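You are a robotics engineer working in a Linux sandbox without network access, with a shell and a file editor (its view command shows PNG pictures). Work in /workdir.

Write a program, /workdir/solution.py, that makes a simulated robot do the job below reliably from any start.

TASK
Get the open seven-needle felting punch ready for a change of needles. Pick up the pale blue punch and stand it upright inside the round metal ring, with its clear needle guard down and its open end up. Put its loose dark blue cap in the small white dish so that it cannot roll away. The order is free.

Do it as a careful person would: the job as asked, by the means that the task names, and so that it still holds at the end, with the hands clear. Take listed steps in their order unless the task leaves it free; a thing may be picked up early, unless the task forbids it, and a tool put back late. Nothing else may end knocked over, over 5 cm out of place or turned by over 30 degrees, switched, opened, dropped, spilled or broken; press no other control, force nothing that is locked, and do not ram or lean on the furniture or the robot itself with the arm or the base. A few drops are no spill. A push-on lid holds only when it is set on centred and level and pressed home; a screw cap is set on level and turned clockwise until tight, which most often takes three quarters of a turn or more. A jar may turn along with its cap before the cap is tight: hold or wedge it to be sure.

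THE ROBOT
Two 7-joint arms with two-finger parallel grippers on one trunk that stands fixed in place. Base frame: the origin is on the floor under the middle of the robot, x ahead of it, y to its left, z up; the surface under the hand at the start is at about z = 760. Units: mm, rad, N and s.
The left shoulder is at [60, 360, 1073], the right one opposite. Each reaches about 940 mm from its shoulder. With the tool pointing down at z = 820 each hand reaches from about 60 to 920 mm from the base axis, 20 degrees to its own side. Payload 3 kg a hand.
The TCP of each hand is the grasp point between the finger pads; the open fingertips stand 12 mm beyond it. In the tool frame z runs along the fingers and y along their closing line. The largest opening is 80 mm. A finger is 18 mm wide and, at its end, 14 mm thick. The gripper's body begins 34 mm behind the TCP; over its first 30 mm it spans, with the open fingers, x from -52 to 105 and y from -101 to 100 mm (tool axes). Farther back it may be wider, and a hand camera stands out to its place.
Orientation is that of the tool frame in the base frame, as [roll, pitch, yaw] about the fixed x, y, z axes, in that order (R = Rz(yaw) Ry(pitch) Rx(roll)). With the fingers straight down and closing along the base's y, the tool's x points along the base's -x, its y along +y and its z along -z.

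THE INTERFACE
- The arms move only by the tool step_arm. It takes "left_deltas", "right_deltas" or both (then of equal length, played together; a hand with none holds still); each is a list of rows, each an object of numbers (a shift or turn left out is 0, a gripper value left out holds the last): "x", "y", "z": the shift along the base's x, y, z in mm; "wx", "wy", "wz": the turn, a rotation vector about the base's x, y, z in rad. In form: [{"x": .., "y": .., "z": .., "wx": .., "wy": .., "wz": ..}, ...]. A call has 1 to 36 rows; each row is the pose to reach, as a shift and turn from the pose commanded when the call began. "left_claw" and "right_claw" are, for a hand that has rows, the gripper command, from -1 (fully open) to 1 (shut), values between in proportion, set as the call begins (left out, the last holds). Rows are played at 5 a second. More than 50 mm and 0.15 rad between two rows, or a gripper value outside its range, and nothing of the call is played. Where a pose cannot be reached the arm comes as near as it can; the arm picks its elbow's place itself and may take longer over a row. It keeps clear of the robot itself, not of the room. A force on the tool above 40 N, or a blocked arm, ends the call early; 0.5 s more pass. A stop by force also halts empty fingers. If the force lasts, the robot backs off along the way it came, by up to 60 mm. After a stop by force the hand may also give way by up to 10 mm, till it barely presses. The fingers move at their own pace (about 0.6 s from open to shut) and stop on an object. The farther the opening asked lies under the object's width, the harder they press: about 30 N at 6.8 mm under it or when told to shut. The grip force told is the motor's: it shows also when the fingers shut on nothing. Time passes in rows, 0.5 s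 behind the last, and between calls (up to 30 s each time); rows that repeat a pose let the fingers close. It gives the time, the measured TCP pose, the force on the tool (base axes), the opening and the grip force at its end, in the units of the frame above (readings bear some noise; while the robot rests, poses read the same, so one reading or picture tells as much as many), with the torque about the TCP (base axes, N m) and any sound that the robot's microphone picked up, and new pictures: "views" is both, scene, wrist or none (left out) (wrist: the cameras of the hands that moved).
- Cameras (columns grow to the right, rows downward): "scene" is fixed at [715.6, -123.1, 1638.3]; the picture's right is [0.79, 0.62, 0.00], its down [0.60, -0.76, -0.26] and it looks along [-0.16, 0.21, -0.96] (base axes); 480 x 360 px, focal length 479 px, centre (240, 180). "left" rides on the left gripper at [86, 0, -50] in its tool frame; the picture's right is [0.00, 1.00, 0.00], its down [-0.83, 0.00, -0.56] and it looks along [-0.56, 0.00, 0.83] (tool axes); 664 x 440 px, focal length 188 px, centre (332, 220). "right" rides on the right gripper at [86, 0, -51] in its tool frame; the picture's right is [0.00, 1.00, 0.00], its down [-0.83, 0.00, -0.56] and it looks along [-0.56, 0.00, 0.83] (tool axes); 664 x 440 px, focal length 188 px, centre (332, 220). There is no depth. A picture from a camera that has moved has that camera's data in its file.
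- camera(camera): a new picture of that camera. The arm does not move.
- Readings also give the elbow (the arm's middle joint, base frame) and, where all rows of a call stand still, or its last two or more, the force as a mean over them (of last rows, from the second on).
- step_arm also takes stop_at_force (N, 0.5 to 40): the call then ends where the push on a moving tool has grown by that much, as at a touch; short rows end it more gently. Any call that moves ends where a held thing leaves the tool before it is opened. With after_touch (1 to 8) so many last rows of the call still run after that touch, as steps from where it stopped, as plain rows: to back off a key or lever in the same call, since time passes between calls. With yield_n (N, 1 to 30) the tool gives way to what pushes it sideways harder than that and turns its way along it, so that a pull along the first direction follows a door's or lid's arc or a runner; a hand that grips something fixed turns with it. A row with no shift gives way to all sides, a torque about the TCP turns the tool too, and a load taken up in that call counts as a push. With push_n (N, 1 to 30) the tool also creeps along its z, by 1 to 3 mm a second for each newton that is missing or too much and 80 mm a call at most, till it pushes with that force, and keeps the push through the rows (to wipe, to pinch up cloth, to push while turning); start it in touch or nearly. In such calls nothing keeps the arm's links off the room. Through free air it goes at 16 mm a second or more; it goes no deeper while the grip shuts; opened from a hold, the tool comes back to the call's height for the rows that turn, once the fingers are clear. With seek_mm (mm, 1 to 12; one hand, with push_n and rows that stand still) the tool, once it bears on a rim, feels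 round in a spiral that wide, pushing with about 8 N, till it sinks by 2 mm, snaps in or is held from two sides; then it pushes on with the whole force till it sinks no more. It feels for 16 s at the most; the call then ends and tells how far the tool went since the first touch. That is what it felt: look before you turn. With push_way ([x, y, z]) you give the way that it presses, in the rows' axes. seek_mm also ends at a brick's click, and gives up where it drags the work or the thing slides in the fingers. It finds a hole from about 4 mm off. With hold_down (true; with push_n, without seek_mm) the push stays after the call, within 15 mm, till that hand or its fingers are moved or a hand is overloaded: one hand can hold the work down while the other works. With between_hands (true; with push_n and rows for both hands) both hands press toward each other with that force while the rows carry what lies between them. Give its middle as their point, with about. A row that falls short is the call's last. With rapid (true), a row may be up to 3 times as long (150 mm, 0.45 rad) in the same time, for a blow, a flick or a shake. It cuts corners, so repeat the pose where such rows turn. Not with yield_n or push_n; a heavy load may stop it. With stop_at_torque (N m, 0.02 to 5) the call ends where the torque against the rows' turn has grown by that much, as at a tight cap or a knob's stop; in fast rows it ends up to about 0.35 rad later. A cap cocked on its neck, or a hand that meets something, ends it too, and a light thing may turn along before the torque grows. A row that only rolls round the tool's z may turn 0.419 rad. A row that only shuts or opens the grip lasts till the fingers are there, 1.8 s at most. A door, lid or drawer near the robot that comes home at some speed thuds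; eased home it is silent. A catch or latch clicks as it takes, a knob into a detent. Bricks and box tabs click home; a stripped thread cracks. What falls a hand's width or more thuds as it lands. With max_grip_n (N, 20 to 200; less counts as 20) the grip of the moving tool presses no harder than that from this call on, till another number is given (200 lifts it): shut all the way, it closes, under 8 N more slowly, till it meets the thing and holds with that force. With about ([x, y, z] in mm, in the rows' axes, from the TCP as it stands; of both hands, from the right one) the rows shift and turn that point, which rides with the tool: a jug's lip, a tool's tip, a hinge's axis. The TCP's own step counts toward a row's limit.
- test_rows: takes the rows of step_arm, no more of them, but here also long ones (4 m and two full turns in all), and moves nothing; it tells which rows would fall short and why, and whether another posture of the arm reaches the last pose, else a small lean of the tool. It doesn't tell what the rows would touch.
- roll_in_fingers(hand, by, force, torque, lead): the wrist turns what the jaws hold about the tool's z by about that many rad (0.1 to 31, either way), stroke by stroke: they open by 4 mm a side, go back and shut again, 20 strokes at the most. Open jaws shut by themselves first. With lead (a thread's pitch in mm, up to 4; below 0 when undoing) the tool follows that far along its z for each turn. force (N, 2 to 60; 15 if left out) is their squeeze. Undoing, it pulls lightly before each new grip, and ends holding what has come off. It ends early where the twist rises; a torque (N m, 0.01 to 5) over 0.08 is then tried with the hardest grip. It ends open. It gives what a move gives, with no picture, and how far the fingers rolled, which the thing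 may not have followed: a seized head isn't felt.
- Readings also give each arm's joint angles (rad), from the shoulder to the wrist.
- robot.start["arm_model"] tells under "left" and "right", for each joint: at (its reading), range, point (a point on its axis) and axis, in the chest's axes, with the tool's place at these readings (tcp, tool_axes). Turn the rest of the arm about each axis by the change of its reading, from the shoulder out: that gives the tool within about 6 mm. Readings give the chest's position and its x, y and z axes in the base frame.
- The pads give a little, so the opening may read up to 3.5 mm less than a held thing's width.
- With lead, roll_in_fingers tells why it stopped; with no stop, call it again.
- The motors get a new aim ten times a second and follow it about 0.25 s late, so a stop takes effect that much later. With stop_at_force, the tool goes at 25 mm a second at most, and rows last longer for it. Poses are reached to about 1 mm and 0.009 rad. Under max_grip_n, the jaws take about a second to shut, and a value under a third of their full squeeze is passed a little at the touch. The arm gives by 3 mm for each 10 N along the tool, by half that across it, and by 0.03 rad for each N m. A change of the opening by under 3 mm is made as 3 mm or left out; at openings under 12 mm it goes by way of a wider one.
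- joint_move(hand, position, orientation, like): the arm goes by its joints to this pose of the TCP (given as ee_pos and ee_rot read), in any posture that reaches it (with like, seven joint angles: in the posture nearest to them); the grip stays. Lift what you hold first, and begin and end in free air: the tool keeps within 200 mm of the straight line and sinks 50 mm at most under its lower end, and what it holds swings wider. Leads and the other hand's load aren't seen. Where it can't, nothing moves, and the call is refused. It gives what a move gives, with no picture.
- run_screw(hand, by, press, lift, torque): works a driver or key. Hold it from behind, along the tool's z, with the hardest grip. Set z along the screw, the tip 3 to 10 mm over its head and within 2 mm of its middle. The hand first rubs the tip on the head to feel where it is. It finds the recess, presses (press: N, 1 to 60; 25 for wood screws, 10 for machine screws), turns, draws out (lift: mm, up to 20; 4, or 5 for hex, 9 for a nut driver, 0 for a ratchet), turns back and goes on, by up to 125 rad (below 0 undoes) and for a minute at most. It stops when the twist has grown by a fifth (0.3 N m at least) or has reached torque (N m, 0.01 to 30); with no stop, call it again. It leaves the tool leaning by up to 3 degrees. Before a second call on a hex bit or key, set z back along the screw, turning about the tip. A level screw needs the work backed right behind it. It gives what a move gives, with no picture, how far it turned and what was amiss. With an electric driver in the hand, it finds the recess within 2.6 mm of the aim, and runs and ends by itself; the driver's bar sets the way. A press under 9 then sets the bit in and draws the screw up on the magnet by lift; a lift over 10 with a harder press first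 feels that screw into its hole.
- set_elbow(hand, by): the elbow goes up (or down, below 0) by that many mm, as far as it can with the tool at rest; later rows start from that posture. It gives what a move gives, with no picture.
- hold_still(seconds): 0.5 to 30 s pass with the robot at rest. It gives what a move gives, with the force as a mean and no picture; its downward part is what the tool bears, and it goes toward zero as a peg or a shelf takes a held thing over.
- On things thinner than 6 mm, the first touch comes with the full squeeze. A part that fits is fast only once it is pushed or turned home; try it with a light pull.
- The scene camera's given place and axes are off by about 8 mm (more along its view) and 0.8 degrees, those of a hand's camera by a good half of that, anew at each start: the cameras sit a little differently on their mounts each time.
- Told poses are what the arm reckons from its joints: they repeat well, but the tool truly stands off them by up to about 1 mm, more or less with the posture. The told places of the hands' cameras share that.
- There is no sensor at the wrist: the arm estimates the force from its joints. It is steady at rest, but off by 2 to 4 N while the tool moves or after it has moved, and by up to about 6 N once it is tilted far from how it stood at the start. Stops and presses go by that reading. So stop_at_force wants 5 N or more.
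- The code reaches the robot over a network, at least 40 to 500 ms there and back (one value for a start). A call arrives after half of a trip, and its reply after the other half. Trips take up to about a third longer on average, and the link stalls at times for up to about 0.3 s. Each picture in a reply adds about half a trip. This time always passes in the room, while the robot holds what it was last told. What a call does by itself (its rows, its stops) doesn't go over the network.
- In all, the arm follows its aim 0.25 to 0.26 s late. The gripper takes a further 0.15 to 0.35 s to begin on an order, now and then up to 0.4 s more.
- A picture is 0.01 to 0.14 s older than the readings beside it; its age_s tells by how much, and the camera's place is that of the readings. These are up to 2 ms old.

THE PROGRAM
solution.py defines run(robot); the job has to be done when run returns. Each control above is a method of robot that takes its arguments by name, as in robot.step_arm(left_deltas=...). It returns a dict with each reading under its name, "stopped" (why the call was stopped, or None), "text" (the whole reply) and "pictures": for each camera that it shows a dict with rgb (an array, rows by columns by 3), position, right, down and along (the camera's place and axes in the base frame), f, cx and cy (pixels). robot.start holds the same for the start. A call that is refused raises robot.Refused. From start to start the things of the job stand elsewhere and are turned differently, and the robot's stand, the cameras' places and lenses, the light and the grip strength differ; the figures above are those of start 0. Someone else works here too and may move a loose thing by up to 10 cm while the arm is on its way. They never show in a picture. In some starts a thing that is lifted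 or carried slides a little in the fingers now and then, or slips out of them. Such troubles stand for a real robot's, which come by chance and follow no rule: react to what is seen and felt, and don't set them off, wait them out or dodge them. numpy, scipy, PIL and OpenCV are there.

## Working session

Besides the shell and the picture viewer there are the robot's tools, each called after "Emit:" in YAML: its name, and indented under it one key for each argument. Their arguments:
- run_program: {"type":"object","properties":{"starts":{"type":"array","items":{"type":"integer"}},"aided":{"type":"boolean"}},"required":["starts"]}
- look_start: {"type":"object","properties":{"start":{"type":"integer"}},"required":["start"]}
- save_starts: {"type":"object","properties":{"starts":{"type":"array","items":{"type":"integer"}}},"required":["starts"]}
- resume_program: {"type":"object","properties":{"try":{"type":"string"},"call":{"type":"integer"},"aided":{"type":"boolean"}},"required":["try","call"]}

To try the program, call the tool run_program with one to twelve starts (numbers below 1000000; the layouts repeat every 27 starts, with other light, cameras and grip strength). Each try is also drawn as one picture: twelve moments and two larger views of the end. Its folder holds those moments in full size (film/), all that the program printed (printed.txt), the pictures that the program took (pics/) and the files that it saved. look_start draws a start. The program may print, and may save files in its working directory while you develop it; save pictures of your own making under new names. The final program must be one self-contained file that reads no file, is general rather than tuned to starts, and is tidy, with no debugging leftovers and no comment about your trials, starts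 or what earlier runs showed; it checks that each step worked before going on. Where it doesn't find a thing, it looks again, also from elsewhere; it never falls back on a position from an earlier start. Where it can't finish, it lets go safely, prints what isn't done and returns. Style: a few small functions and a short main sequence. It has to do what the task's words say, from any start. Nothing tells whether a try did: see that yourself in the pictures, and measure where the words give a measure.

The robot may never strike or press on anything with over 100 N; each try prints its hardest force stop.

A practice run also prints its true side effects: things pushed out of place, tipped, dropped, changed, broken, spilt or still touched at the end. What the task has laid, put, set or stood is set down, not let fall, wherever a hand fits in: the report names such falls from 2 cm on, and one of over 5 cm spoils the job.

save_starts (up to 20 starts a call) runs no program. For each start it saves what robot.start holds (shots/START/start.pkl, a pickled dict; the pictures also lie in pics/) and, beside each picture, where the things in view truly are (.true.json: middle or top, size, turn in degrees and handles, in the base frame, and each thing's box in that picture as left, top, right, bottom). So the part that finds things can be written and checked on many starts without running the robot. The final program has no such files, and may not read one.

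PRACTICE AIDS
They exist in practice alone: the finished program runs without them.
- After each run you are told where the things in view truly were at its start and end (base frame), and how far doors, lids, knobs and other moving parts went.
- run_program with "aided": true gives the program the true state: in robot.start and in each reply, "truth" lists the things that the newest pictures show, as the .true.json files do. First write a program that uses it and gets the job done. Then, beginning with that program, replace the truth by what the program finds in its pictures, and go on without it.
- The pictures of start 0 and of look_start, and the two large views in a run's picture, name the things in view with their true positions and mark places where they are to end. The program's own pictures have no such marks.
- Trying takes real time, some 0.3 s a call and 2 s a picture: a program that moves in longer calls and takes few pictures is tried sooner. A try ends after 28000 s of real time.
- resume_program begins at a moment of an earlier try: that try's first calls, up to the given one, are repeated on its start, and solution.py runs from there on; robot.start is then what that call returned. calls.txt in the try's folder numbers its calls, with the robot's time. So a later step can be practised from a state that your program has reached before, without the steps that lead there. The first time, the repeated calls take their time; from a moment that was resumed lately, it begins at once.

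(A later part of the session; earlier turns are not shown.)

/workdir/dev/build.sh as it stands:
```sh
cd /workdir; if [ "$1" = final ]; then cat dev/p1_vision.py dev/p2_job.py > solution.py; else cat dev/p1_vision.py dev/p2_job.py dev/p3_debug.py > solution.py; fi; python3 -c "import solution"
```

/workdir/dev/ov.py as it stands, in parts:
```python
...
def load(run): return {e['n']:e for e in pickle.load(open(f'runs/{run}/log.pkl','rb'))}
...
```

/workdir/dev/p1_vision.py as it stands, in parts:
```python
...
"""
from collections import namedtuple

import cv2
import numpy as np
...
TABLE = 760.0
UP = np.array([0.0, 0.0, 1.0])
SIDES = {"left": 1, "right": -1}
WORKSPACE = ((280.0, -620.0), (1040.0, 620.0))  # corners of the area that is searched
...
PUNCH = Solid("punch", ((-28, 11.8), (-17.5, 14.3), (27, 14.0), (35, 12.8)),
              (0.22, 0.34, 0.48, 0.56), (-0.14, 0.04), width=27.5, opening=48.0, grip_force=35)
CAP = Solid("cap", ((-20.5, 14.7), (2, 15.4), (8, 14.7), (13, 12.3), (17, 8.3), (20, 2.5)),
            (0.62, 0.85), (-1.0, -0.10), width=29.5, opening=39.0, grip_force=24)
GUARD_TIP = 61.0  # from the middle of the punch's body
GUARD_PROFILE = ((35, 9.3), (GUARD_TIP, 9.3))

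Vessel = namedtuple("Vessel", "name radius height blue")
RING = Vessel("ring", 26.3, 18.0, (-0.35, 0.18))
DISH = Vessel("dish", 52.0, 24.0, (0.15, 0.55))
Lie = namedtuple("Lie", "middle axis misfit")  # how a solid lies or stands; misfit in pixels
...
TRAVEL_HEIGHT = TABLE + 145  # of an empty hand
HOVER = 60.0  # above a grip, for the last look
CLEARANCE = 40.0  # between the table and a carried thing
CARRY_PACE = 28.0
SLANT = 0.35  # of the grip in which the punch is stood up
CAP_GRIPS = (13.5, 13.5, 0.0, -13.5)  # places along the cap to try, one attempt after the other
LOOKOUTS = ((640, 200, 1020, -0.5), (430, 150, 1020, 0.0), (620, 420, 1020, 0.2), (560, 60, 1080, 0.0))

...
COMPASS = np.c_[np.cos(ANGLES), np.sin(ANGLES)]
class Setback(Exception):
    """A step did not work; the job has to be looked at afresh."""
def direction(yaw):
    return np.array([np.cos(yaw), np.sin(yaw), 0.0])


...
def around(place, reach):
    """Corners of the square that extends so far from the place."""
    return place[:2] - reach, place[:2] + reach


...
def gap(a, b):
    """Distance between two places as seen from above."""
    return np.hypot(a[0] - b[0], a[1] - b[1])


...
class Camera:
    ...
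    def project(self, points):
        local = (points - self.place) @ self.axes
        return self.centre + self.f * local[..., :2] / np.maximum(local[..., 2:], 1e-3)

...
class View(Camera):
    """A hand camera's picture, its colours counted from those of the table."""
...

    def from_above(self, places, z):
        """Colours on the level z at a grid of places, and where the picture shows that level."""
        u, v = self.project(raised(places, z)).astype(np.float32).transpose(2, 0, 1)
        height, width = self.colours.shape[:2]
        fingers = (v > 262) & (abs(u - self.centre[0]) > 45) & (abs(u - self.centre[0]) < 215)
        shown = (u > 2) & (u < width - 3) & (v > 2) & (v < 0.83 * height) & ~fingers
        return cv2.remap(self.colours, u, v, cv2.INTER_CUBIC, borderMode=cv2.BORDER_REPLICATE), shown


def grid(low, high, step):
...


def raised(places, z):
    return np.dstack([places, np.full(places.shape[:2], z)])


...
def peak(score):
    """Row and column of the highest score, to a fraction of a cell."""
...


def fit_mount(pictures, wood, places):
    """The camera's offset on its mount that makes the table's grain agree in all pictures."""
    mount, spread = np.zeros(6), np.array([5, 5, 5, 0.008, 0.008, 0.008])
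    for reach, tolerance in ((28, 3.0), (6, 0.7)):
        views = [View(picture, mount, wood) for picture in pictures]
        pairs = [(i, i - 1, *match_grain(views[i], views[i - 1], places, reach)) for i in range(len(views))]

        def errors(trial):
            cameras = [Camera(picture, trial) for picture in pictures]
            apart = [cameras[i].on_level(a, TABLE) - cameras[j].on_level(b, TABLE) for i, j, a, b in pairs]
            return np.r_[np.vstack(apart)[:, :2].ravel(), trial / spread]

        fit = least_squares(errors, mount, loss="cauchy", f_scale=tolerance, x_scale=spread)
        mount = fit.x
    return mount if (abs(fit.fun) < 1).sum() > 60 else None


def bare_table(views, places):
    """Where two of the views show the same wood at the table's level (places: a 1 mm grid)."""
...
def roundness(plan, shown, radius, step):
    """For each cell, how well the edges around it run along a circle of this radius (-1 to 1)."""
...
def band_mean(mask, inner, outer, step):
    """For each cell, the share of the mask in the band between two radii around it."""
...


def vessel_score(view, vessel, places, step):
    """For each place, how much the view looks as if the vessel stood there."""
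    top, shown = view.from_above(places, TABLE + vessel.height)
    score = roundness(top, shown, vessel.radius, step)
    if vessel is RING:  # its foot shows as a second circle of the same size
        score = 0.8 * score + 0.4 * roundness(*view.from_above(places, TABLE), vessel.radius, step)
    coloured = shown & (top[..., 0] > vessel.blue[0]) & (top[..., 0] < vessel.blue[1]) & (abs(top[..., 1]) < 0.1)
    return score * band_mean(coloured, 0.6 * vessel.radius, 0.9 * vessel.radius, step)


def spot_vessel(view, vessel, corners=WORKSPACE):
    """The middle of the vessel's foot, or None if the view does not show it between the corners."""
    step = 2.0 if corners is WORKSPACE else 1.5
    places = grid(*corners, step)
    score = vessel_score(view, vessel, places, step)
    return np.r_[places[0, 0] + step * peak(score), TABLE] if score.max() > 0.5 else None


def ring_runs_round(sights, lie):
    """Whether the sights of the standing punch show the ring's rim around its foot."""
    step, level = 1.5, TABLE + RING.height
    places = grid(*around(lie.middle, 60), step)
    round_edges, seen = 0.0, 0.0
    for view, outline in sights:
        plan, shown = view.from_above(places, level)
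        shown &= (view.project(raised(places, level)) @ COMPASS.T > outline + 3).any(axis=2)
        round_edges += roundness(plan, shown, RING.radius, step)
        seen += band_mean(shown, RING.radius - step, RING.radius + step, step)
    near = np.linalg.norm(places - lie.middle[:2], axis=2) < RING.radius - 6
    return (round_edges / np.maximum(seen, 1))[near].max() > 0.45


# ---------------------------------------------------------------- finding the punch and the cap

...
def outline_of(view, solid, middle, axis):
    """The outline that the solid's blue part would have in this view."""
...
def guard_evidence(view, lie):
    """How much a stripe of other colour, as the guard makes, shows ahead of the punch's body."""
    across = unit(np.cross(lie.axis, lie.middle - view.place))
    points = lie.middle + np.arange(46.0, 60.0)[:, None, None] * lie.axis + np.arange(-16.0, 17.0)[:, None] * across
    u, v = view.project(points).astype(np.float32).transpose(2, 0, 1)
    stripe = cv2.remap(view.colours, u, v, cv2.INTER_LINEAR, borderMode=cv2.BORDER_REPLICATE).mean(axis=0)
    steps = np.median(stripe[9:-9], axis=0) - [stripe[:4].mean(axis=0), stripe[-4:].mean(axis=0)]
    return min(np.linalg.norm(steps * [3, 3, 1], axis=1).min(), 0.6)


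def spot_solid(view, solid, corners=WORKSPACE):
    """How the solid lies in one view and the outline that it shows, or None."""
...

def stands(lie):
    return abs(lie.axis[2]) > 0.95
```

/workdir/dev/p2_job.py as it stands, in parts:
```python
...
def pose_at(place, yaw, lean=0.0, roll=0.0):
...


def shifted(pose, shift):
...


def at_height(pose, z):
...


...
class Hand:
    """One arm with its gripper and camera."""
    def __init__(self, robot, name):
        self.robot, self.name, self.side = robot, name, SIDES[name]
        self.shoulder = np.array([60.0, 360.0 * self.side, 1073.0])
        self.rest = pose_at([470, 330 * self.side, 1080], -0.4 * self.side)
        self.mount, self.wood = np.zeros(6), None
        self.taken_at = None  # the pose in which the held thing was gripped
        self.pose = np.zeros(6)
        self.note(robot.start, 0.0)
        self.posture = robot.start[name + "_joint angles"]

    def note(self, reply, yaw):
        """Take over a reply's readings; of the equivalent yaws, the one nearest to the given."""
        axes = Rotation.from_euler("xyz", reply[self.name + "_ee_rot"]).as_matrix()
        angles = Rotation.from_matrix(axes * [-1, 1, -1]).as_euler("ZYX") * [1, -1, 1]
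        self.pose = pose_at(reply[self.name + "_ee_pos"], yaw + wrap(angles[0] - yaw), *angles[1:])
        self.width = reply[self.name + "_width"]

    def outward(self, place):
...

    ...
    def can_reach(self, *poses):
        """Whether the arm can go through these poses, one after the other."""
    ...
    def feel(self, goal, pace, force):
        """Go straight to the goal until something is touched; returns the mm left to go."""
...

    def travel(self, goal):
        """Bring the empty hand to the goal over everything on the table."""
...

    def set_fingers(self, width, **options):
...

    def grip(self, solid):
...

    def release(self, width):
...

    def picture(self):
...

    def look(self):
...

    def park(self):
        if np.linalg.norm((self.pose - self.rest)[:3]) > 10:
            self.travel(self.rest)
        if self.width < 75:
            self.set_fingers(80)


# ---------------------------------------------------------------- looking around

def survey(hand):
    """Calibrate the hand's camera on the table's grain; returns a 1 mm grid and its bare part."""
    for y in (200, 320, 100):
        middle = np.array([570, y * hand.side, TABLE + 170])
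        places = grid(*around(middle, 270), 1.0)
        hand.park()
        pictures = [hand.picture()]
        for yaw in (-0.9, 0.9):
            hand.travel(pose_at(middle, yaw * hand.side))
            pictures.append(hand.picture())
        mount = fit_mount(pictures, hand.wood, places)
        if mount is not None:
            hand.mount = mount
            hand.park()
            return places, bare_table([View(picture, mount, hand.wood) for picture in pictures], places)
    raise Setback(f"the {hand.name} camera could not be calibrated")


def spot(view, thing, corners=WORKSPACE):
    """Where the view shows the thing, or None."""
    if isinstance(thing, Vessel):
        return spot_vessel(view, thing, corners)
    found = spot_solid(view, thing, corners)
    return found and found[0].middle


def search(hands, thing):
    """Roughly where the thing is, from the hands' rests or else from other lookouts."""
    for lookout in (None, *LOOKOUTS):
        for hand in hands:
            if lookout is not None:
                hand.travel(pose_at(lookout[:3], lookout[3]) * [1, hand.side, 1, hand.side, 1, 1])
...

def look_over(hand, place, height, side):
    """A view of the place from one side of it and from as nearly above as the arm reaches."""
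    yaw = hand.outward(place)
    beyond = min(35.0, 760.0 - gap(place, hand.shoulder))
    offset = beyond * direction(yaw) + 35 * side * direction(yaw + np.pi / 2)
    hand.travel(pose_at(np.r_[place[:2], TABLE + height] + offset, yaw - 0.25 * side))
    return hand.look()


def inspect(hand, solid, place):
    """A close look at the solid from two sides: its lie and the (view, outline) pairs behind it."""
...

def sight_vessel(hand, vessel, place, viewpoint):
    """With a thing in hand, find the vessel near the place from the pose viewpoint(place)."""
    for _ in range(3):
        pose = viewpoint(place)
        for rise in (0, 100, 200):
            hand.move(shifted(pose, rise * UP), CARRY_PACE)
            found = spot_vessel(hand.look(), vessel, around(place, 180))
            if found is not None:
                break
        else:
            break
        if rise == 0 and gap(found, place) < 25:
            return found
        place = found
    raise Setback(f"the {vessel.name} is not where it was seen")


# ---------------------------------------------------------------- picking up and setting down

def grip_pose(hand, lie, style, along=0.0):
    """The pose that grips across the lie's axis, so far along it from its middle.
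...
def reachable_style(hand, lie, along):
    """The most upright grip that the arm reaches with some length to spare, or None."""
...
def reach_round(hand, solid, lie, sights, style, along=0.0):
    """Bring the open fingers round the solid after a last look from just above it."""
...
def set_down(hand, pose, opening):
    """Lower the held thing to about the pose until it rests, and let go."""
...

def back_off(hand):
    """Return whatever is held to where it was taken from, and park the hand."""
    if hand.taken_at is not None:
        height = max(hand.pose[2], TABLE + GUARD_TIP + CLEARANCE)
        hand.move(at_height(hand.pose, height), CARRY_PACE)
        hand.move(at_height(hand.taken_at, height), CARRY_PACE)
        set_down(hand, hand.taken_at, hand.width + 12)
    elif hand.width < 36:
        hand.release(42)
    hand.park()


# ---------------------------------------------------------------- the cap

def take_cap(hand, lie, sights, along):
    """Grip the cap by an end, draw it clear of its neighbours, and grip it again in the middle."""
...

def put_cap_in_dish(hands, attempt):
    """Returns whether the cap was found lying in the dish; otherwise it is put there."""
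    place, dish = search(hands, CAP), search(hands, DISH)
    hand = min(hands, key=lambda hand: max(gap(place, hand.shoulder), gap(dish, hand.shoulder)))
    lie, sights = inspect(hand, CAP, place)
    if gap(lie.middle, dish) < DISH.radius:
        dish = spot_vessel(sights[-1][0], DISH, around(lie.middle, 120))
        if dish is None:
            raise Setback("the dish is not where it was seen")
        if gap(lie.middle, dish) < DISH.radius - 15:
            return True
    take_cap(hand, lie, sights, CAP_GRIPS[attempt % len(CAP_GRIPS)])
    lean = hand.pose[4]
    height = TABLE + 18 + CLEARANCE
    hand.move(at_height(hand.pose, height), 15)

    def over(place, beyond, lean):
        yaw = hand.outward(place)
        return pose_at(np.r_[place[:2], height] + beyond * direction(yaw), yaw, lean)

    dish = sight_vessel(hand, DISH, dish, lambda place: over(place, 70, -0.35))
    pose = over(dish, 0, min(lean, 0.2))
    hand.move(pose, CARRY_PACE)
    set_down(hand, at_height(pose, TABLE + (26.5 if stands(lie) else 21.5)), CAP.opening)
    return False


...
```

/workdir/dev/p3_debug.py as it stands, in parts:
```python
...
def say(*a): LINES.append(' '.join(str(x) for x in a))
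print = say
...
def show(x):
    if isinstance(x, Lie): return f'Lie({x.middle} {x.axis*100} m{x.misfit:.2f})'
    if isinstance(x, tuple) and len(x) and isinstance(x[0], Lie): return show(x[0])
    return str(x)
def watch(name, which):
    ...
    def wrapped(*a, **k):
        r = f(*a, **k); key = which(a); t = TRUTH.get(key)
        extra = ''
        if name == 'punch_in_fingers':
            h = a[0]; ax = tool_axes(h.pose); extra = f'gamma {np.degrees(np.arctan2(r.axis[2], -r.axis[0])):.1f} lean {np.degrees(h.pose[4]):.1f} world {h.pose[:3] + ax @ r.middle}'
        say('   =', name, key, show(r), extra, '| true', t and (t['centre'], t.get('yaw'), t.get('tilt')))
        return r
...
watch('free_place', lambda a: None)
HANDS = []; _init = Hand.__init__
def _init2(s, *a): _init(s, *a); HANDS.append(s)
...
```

```bash
cd /workdir; python3 - <<'E'
s=open('dev/p1_vision.py').read()
def sub(a,b,n=1):
    global s
    assert s.count(a)>=1,a
    s=s.replace(a,b)
sub('RING = Vessel("ring", 26.3, 18.0, (-0.35, 0.18))','RING = Vessel("ring", 26.3, 18.0, (-0.3, 0.3))')
sub('''GUARD_PROFILE = ((35, 9.3), (GUARD_TIP, 9.3))
''','''GUARD_PROFILE = ((35, 9.3), (GUARD_TIP, 9.3))
OPEN_END, RIM_RADII = -28.0, (10.2, 12.2)
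''')
sub('''CLEARANCE = 40.0''','''CLEARANCE = 42.0''')
sub('''CAP_GRIPS = (13.5, 13.5, 0.0, -13.5)  # places along the cap to try, one attempt after the other
LOOKOUTS = ((640''','''GRIPS = (1.0, 1.0, 0.0, -1.0)  # towards which end a thing is gripped, one setback after the other
LOOKOUTS = ((470, 330, 1080, -0.4), (640''')
sub(''' (620, 420, 1020, 0.2), (560, 60, 1080, 0.0))''','''
            (620, 420, 1020, 0.2), (560, 60, 1080, 0.0))  # x, y, z and yaw of the left hand; the first is its rest''')
sub('''    def from_above(self, places, z):''','''    def colours_at(self, points):
        """Colours at a grid of points."""
        pixels = self.project(points).astype(np.float32)
        return cv2.remap(self.colours, pixels, None, cv2.INTER_CUBIC, borderMode=cv2.BORDER_REPLICATE)

    def from_above(self, places, z):''')
sub('''self.project(raised(places, z)).astype(np.float32).transpose(2, 0, 1)''','''self.project(raised(places, z)).transpose(2, 0, 1)''')
sub('''return cv2.remap(self.colours, u, v, cv2.INTER_CUBIC, borderMode=cv2.BORDER_REPLICATE), shown''','''return self.colours_at(raised(places, z)), shown''')
sub('''    u, v = view.project(points).astype(np.float32).transpose(2, 0, 1)
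    stripe = cv2.remap(view.colours, u, v, cv2.INTER_LINEAR, borderMode=cv2.BORDER_REPLICATE).mean(axis=0)
''','''    stripe = view.colours_at(points).mean(axis=0)
''')
sub('''    return score * band_mean(coloured, 0.6 * vessel.radius, 0.9 * vessel.radius, step)''','''    return score * np.minimum(band_mean(coloured, 0.6 * vessel.radius, 0.9 * vessel.radius, step) / 0.75, 1)''')
sub('''def spot_vessel(view, vessel, corners=WORKSPACE):
    """The middle of the vessel's foot, or None if the view does not show it between the corners."""''','''def spot_vessel(views, vessel, corners=WORKSPACE):
    """The middle of the vessel's foot, or None if no view shows it between the corners."""''')
sub('''    score = vessel_score(view, vessel, places, step)
    return np.r_[places[0, 0] + step * peak(score), TABLE] if score.max() > 0.5 else None''','''    score = np.max([vessel_score(view, vessel, places, step) for view in views], axis=0)
    return np.r_[places[0, 0] + step * peak(score), TABLE] if score.max() > 0.6 else None''')
a=s.index('def ring_runs_round');b=s.index('# ---------------------------------------------------------------- finding the punch')
s=s[:a]+'''def ring_evidence(sights, place, tolerance):
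    """How clearly the ring's rim runs round the place, where the punch's outlines leave it visible."""
    step, level = 1.5, TABLE + RING.height
    places = grid(*around(place, 60), step)
    round_edges, seen = 0.0, 0.0
    for view, outline in sights:
        plan, shown = view.from_above(places, level)
        shown &= (view.project(raised(places, level)) @ COMPASS.T > outline + 3).any(axis=2)
        round_edges += roundness(plan, shown, RING.radius, step)
        seen += band_mean(shown, RING.radius - step, RING.radius + step, step)
    near = np.linalg.norm(places - place[:2], axis=2) < tolerance
    return (round_edges / np.maximum(seen, 0.4 * len(sights)))[near].max()


'''+s[b:]
sub('''def stands(lie):''','''def fit_open_end(view, guess, across):
    """The punch's middle, from a close view into its open end; None if no such rim shows near the guess."""
    frame = np.array([guess.axis, np.cross(across, guess.axis), across])
    spokes, centre = COMPASS @ frame[1:], guess.middle + OPEN_END * guess.axis
    for steps in ((2.0, 0.5, 0.3), (0.4, 0.1, 0.1)):
        centres = centre + np.mgrid[-10:11, -24:25, -6:7].reshape(3, -1).T * steps @ frame
        brightness = [view.colours_at(centres[:, None] + (radius + off) * spokes)[..., 2]
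                      for radius in RIM_RADII for off in (-0.4, 0.4)]
        inner_edge, outer_edge = np.tanh(np.diff(brightness, axis=0)[::2] / 0.2).mean(axis=2)
        score = inner_edge - 0.5 * outer_edge
        centre = centres[score.argmax()]
    return centre - OPEN_END * guess.axis if score.max() > 0.9 else None


def stands(lie):''')
open('dev/p1_vision.py','w').write(s)

s=open('dev/p2_job.py').read()
sub('''        self.rest = pose_at([470, 330 * self.side, 1080], -0.4 * self.side)
        self.mount, self.wood = np.zeros(6), None
''','''        self.lookouts = [pose_at([x, y * self.side, z], yaw * self.side) for x, y, z, yaw in LOOKOUTS]
        self.mount, self.wood = np.zeros(6), None
        self.table = None  # a 1 mm grid of places in this hand's reach, and which of them are bare
''')
sub('''        self.posture = robot.start[name + "_joint angles"]
''','''        self.first_joints = self.joints
''')
sub('''        self.width = reply[self.name + "_width"]
''','''        self.width, self.joints = reply[self.name + "_width"], np.array(reply[self.name + "_joint angles"])
''')
a=s.index('    def park(self):');b=s.index('def look_over(')
s=s[:a]+'''    def park(self):
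        """Go to the rest with open fingers, and undo any twist that the arm has picked up."""
        rest = self.lookouts[0]
        if np.linalg.norm((self.pose - rest)[:3]) > 10:
            self.travel(rest)
        if self.width < 75:
            self.set_fingers(80)
        if abs(self.joints - self.first_joints)[[0, 2]].max() > 0.6:
            orientation = Rotation.from_matrix(tool_axes(rest)).as_euler("xyz")
            self.note(self.robot.joint_move(hand=self.name, position=rest[:3].tolist(), orientation=orientation.tolist(),
                                            like=self.first_joints.tolist()), rest[3])

    def look_from(self, lookout):
        """A view from the lookout with this number; the hand begins and ends at its rest."""
        if lookout:
            self.travel(self.lookouts[lookout])
        view = self.look()
        self.park()
        return view


# ---------------------------------------------------------------- looking around

def survey(hand):
    """Calibrate the hand's camera on the table's grain, and note where the table is bare."""
    for y in (200, 320, 100):
        middle = np.array([570, y * hand.side, TABLE + 170])
        places = grid(*around(middle, 270), 1.0)
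        pictures = [hand.picture()]
        for yaw in (-0.9, 0.9):
            hand.travel(pose_at(middle, yaw * hand.side))
            pictures.append(hand.picture())
        hand.park()
        hand.mount, agreeing = fit_mount(pictures, hand.wood, places)
        hand.table = places, bare_table([View(picture, hand.mount, hand.wood) for picture in pictures], places)
        if agreeing > 60:
            return


def spot(views, thing):
    """Where the views show the thing, or None."""
    if isinstance(thing, Vessel):
        return spot_vessel(views, thing)
    finds = (spot_solid(view, thing) for view in views)
    return next((find[0].middle for find in finds if find), None)


def search(hands, setbacks, needed, wanted=()):
    """Roughly where the things are. Lookouts are tried in turn, beginning with another after setbacks."""
    places = dict.fromkeys((*needed, *wanted))
    for lookout in np.roll(range(len(LOOKOUTS)), -(setbacks // 2)):
        views = [hand.look_from(lookout) for hand in hands]
        places = {thing: spot(views, thing) if place is None else place for thing, place in places.items()}
        if all(place is not None for place in places.values()):
            break
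    for thing in needed:
        if places[thing] is None:
            raise Setback(f"the {thing.name} is nowhere to be seen")
    return places


'''+s[b:]
a=s.index('def sight_vessel(');b=s.index('# ---------------------------------------------------------------- picking up')
s=s[:a]+'''def sight_vessel(hand, vessel, place, viewpoint):
    """With a thing in hand, find the vessel near the place from the pose viewpoint(place)."""
    for _ in range(3):
        hand.move(viewpoint(place), CARRY_PACE)
        found = spot_vessel([hand.look()], vessel, around(place, 180))
        if found is None:
            break
        if gap(found, place) < 25:
            return found
        place = found
    raise Setback(f"the {vessel.name} is not where it was seen")


'''+s[b:]
a=s.index('def back_off(');b=s.index('# ---------------------------------------------------------------- the cap')
s=s[:a]+'''def put_back(hand):
    """Return the held thing to where it was taken from."""
    height = max(hand.pose[2], hand.taken_at[2] + 20)
    hand.move(at_height(hand.pose, height), CARRY_PACE)
    hand.move(at_height(hand.taken_at, height), CARRY_PACE)
    set_down(hand, hand.taken_at, hand.width + 12)


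def let_go(hand):
    """Free the fingers; what they still hold is first lowered onto whatever is below."""
    if hand.taken_at is not None:
        hand.feel(at_height(hand.pose, TABLE + 15), 3, 7)
    if hand.width < 36:
        hand.release(42)


def back_off(hand):
    """Empty the hand safely and park it, whatever has gone wrong."""
    moves = [put_back] if hand.taken_at is not None else []
    for move in (*moves, let_go, let_go, Hand.park, Hand.park):
        with suppress(Setback, hand.robot.Refused):
            move(hand)


'''+s[b:]
a=s.index('def put_cap_in_dish(')
s=s[:a]+'''def dish_viewpoint(hand, dish, height):
    """A pose from which the camera sees the dish past the held cap."""
    yaw = hand.outward(dish) - 1.5 * hand.side
    return pose_at(np.r_[dish[:2], height] + 70 * direction(yaw), yaw, -0.35)


def lay_in_dish(hand, dish, height):
    """Carry the held cap to the dish at this height and set it down there."""
    taken = hand.pose
    hand.move(at_height(taken, height), 15)
    dish = sight_vessel(hand, DISH, dish, lambda place: dish_viewpoint(hand, place, height))
    above, floor = np.r_[dish[:2], height], dish + 21.5 * UP
    styles = [(hand.pose[3], min(taken[4], 0.2))] + [(hand.outward(dish), lean) for lean in (0.2, 0.35, 0.5)]
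    style = next((style for style in styles if hand.can_reach(pose_at(above, *style), pose_at(floor, *style))), None)
    if style is None:
        raise Setback("the dish is out of reach")
    hand.move(pose_at(above, *style), CARRY_PACE)
    set_down(hand, pose_at(floor, *style), CAP.opening)


def put_cap_in_dish(hands, setbacks):
    """Returns whether the cap was found lying in the dish; otherwise it is put there."""
    places = search(hands, setbacks, (CAP, DISH), (PUNCH,))
    hand = min(hands, key=lambda hand: max(gap(places[thing], hand.shoulder) for thing in (CAP, DISH)))
    lie, sights = inspect(hand, CAP, places[CAP])
    dish = spot_vessel([view for view, _ in sights], DISH, around(lie.middle, 100))
    if dish is not None and gap(lie.middle, dish) < DISH.radius - 15:
        return True
    take_cap(hand, lie, sights, 13.5 * GRIPS[setbacks % len(GRIPS)])
    punch_stands = places[PUNCH] is not None and places[PUNCH][2] > TABLE + 45
    lay_in_dish(hand, places[DISH], TRAVEL_HEIGHT if punch_stands else TABLE + 18 + CLEARANCE)
    return False


# ---------------------------------------------------------------- the punch

def free_place(stander, hands, places):
    """A place on the bare table, clear of the vessels, that the hands reach with ease."""
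    cells, bare = stander.table
    room = cv2.distanceTransform(np.pad(bare, 1), cv2.DIST_L2, 5)[1:-1, 1:-1]
    for vessel in (RING, DISH):
        if places[vessel] is not None:
            room = np.minimum(room, np.linalg.norm(cells - places[vessel][:2], axis=2) - vessel.radius)
    score = np.minimum(room, 125.0)
    for hand in hands:
        reach = np.linalg.norm(cells - hand.shoulder[:2], axis=2)
        score = score - 0.05 * abs(reach - 560) - np.maximum(abs(reach - 570) - 120, 0)
    best = np.unravel_index(score.argmax(), score.shape)
    if room[best] < 70:
        raise Setback("there is no free place to lay the punch down")
    return np.r_[cells[best], TABLE]


def lay_out_punch(hands, stander, places, end):
    """Lay the punch on a free place, turned so that the stander can grip it at a slant; returns the place."""
    for hand in sorted(hands, key=lambda hand: hand is not stander):
        lie, sights = inspect(hand, PUNCH, places[PUNCH])
        along = -10.0 * end * np.sign(lie.axis @ direction(hand.outward(lie.middle)))
        style = reachable_style(hand, lie, along)
        if style is not None:
            break
        hand.park()
    else:
        raise Setback("the punch is out of reach")
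    goal = free_place(stander, {hand, stander}, places)
    reach_round(hand, PUNCH, lie, sights, style, along)
    hand.grip(PUNCH)
    axis = direction(stander.outward(goal) + 1.3 * stander.side)
    pose = grip_pose(hand, Lie(goal + PUNCH.width / 2 * UP, axis, 0), (*style[:2], 0.0), along)
    height = max(pose[2] + CLEARANCE, hand.pose[2] + 20)
    hand.move(at_height(hand.pose, height), 15)
    hand.move(at_height(pose, height), CARRY_PACE)
    set_down(hand, pose, PUNCH.opening)
    if hand is not stander:
        hand.park()
    return goal


def in_room(hand, held):
    """The lie of a held thing that is given in the tool's axes."""
    axes = tool_axes(hand.pose)
    return Lie(hand.pose[:3] + axes @ held.middle, axes @ held.axis, 0)


def punch_in_fingers(hand, view, gripped):
    """How the punch, which may have slid since it was gripped, sits in the tool's axes."""
    axes = tool_axes(hand.pose)
    middle = fit_open_end(view, in_room(hand, gripped), axes[:, 1])
    if middle is None:
        raise Setback("the punch's open end does not show in the fingers")
    held = gripped._replace(middle=axes.T @ (middle - hand.pose[:3]))
    if abs(np.cross(held.middle - gripped.middle, gripped.axis)[1]) > 5:
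        raise Setback("the punch has slid askew in the fingers")
    return held


def upright_pose(held, tip, yaw):
    """The pose in which the held punch is upright with its guard's tip at the given place."""
    pose = pose_at(tip, yaw, SLANT - np.pi / 2)
    return shifted(pose, -tool_axes(pose) @ (held.middle + GUARD_TIP * held.axis))


def ring_viewpoint(held, ring, yaw):
    """A pose from which the camera sees the ring past the held punch."""
    return upright_pose(held, ring + 115 * direction(yaw) + CLEARANCE * UP, yaw)


def standing_yaw(hand, ring, dish):
    """A yaw for standing the punch that the arm can reach and that keeps the hand off the dish, or None."""
    usual = np.clip(1.75 + (gap(ring, hand.shoulder) - 550) / 500, 1.5, 2.25)
    for turn in (0.0, 0.25, -0.25, 0.5, -0.5, -0.8, -1.1):
        yaw = hand.outward(ring) + (usual + turn) * hand.side
        under_hand = [ring + back * direction(yaw) for back in (50, 80, 110)]
        if dish is not None and min(gap(place, dish) for place in under_hand) < DISH.radius + 25:
            continue
        down = upright_pose(SLANT_GRIP, ring, yaw)
        if hand.can_reach(ring_viewpoint(SLANT_GRIP, ring, yaw), shifted(down, CLEARANCE * UP), down,
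                          shifted(down, 50 * direction(yaw))):
            return yaw
    return None


def choose_stander(hands, ring, dish):
    """The hand that is to stand the punch in the ring: the first that can."""
    if ring is None:
        return hands[0]
    return next((hand for hand in hands if standing_yaw(hand, ring, dish) is not None), hands[0])


def take_punch_at_a_slant(hand, lie, sights):
    """Grip the punch so that the hand clears the table both as it lies and as it stands."""
    yaw = hand.outward(lie.middle) + 1.8 * hand.side
    style = (yaw, SLANT - np.pi / 2, 0.0) if stands(lie) else (1, SLANT, 0.0)
    if not hand.can_reach(shifted(grip_pose(hand, lie, style), HOVER * UP), grip_pose(hand, lie, style)):
        raise Setback("the punch cannot be gripped at a slant where it is")
    reach_round(hand, PUNCH, lie, sights, style)
    hand.grip(PUNCH)
    return punch_in_fingers(hand, hand.look(), SLANT_GRIP)


def carry_over_ring(hand, gripped, ring, dish):
    """Swing the held punch upright and bring it over the ring; returns the ring's place and the hand's yaw."""
    hand.move(shifted(hand.pose, CLEARANCE * UP), 15)
    hand.move(upright_pose(gripped, np.r_[hand.pose[:2], TABLE + CLEARANCE], hand.pose[3]), CARRY_PACE)
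    held = punch_in_fingers(hand, hand.look(), gripped)
    yaw = standing_yaw(hand, ring, dish)
    if yaw is None:
        raise Setback("the ring is out of reach")
    ring = sight_vessel(hand, RING, ring, lambda place: ring_viewpoint(held, place, yaw))
    hand.move(upright_pose(held, ring + CLEARANCE * UP, yaw), 15)
    return ring, yaw


def stand_in_ring(hand, gripped, ring, yaw):
    """Lower the upright punch into the ring below it, let go and draw the hand away."""
    view = hand.look()
    held = punch_in_fingers(hand, view, gripped)
    if ring_evidence([(view, outline_of(view, PUNCH, *in_room(hand, held)[:2]))], ring, 9) < 0.4:
        raise Setback("the ring has moved")
    hand.move(upright_pose(held, ring + 28 * UP, yaw), 15)
    if hand.feel(upright_pose(held, ring + 5 * UP, yaw), 3, 7) > 5:
        raise Setback("something is in the way in the ring")
    held = punch_in_fingers(hand, hand.look(), gripped)
    hand.feel(upright_pose(held, ring - 1.5 * UP, yaw), 0.7, 5)
    hand.release(70)
    hand.move(shifted(hand.pose, 45 * direction(yaw) + 15 * UP), 10)


def put_punch_in_ring(hands, setbacks):
    """Returns whether the punch was found standing in the ring; otherwise it is stood there."""
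    place = search(hands, setbacks, (PUNCH,))[PUNCH]
    nearest = min(hands, key=lambda hand: gap(place, hand.shoulder))
    lie, sights = inspect(nearest, PUNCH, place)
    nearest.park()
    if stands(lie) and ring_evidence(sights, lie.middle, RING.radius - 6) > 0.45:
        return True
    places = search(hands, setbacks, (), (RING, DISH))
    places[PUNCH] = lie.middle
    hand = choose_stander(hands, places[RING], places[DISH])
    if not stands(lie):
        places[PUNCH] = lay_out_punch(hands, hand, places, GRIPS[setbacks % len(GRIPS)])
    if places[RING] is None:
        raise Setback("the ring is nowhere to be seen")
    gripped = take_punch_at_a_slant(hand, *inspect(hand, PUNCH, places[PUNCH]))
    stand_in_ring(hand, gripped, *carry_over_ring(hand, gripped, places[RING], places[DISH]))
    return False


# ---------------------------------------------------------------- the job

def persist(hands, step, attempts=6):
    """Repeat the step until it finds its work done; returns whether it did."""
    setbacks = 0
    for _ in range(attempts):
        try:
            if step(hands, setbacks):
                return True
        except (Setback, hands[0].robot.Refused) as setback:
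            print("Setback:", setback)
            setbacks += 1
        finally:
            for hand in hands:
                back_off(hand)
    return False


def run(robot):
    hands = [Hand(robot, name) for name in SIDES]
    steps = {"the cap is not in the dish": put_cap_in_dish, "the punch does not stand in the ring": put_punch_in_ring}
    undone = list(steps)
    if persist(hands, get_ready):
        for _ in range(2):  # the second round makes sure that both still hold
            undone = [lack for lack, step in steps.items() if not persist(hands, step)]
    print("Not done: " + "; ".join(undone) if undone else "Done: the cap is in the dish, the punch stands in the ring")
'''
sub('''def spot(views, thing):''','''def get_ready(hands, setbacks):
    for hand in hands:
        hand.park()
    for hand in hands:
        survey(hand)
    return True


def spot(views, thing):''')
open('dev/p2_job.py','w').write(s)
s=open('dev/p1_vision.py').read()
sub('from collections import namedtuple\n','from collections import namedtuple\nfrom contextlib import suppress\n')
sub('''    """The camera's offset on its mount that makes the table's grain agree in all pictures."""''','''    """The camera's offset on its mount that makes the table's grain agree, and how many measures then do."""''')
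sub("    return mount if (abs(fit.fun) < 1).sum() > 60 else None","    return mount, (abs(fit.fun) < 1).sum()")
sub('''GRIPS = (1.0''','''SLANT_GRIP = Lie(np.array([0.0, 0.0, 2.5]), np.array([-np.cos(SLANT), 0.0, np.sin(SLANT)]), 0)  # in the tool's axes
GRIPS = (1.0''')
open('dev/p1_vision.py','w').write(s)
s=open('dev/p3_debug.py').read()
a=s.index("        if name == 'punch_in_fingers':");b=s.index("HANDS = []")
s=s[:a]+'''        say('   =', name, key, show(r), '| true', t and (t['centre'], t.get('yaw'), t.get('tilt')))
        return r
    globals()[name] = wrapped
for _n in ('inspect', 'sight_vessel', 'reach_round'): watch(_n, lambda a: a[1].name)
for _n in ('free_place', 'search', 'punch_in_fingers', 'ring_evidence', 'standing_yaw'): watch(_n, lambda a: None)
'''+s[b:]
sub("    return str(x)","    if isinstance(x, dict): return ' '.join(f'{k.name} {v}' for k, v in x.items())\n    return str(x)")
open('dev/p3_debug.py','w').write(s)
E
sh dev/build.sh; cat > dev/t_ev.py <<'E'
import sys,glob;sys.path.insert(0,'/workdir/dev')
from ov import *
def tool_axes(pose): return Rotation.from_euler("ZYX", pose[3:] * [1, -1, 1]).as_matrix() * [-1, 1, -1]
for run in sorted(glob.glob('runs/0[01]*/log.pkl')):
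    run=run.split('/')[1]
    if run<'009' or run=='010_start11':continue
    L=load(run);e=[e for e in L.values() if 'punch_in_fingers' in e['who']][1];v=view(e);ax=tool_axes(e['pose'])
    g=Lie(e['pose'][:3]+ax@SLANT_GRIP.middle,ax@SLANT_GRIP.axis,0);m=fit_open_end(v,g,ax[:,1]);r=np.array(e['truth']['ring']['centre'])
    S=[(v,outline_of(v,PUNCH,m,g.axis))]
    es=[e for e in L.values() if 'sight_vessel' in e['who']][-1];P=grid(*around(r,60),1.5)
    print(run[4:],m-e['truth']['punch']['centre'],'%.2f'%ring_evidence(S,r,9),'off: %.2f'%max(ring_evidence(S,r+25*direction(a),9) for a in range(6)),'sight %.2f'%vessel_score(view(es),RING,P,1.5).max())
E
python3 dev/t_ev.py
```

```text
start1 [ 0.5  0.1 -0.7] 0.53 off: 0.47 sight 0.67
start2 [ 0.2 -0.2 -0.8] 0.42 off: 0.37 sight 0.75
start3 [-0.7 -0.5 -1.4] 0.41 off: 0.43 sight 0.77
start4 [-0.1  1.4 -0.5] 0.29 off: 0.37 sight 0.72
start5 [ 0.1 -0.3 -1.3] 0.29 off: 0.45 sight 0.82
start6 [ 1.2  0.8 -1.5] 0.40 off: 0.36 sight 0.75
start10 [-0.8 -0.1 -0.8] 0.36 off: 0.46 sight 0.76
start12 [ 0.5 -0.1 -1.2] 0.43 off: 0.37 sight 0.69
start13 [-0.1  1.1 -0.6] 0.37 off: 0.45 sight 0.74
start14 [-0.5  0.8 -0.8] 0.56 off: 0.24 sight 0.79
start15 [-0.9  0.3 -0.8] 0.53 off: 0.33 sight 0.67
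start16 [-0.4 -0.6 -0.5] 0.36 off: 0.34 sight 0.77
start17 [ 0.7  1.5 -1.1] 0.21 off: 0.28 sight 0.75
start7 [ 0.   0.2 -1.3] 0.47 off: 0.18 sight 0.81
start9 [-0.9  0.8 -0.2] 0.29 off: 0.26 sight 0.80
```

```bash
cd /workdir; python3 - <<'E'
def sub(a,b):
    global s
    assert s.count(a)>=1,a
    s=s.replace(a,b)
s=open('dev/p1_vision.py').read()
sub('''def ring_evidence(sights, place, tolerance):
    """How clearly the ring's rim runs round the place, where the punch's outlines leave it visible."""''','''def ring_evidence(sights, place):
    """How clearly the ring's rim runs round the standing punch, where that does not hide it (up to 1)."""''')
sub("axis=2) < tolerance\n","axis=2) < RING.radius - 6\n")
sub("np.maximum(seen, 0.4 * len(sights))","np.maximum(seen, 1)")
open('dev/p1_vision.py','w').write(s)
s=open('dev/p2_job.py').read()
sub('''    view = hand.look()
    held = punch_in_fingers(hand, view, gripped)
    if ring_evidence([(view, outline_of(view, PUNCH, *in_room(hand, held)[:2]))], ring, 9) < 0.4:
        raise Setback("the ring has moved")
''','''    held = punch_in_fingers(hand, gripped)
''')
sub("punch_in_fingers(hand, hand.look(), ","punch_in_fingers(hand, ")
sub("ring_evidence(sights, lie.middle, RING.radius - 6)","ring_evidence(sights, lie.middle)")
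a=s.index('def in_room(');b=s.index('    if middle is None:\n        raise Setback("the punch\'s open')
s=s[:a]+'''def punch_in_fingers(hand, gripped):
    """How the punch, which may have slid since it was gripped, sits in the tool's axes."""
    axes = tool_axes(hand.pose)
    guess = Lie(hand.pose[:3] + axes @ gripped.middle, axes @ gripped.axis, 0)
    middle = fit_open_end(hand.look(), guess, axes[:, 1])
'''+s[b:]
open('dev/p2_job.py','w').write(s)
E
sh dev/build.sh
```

```text
(no output)
```

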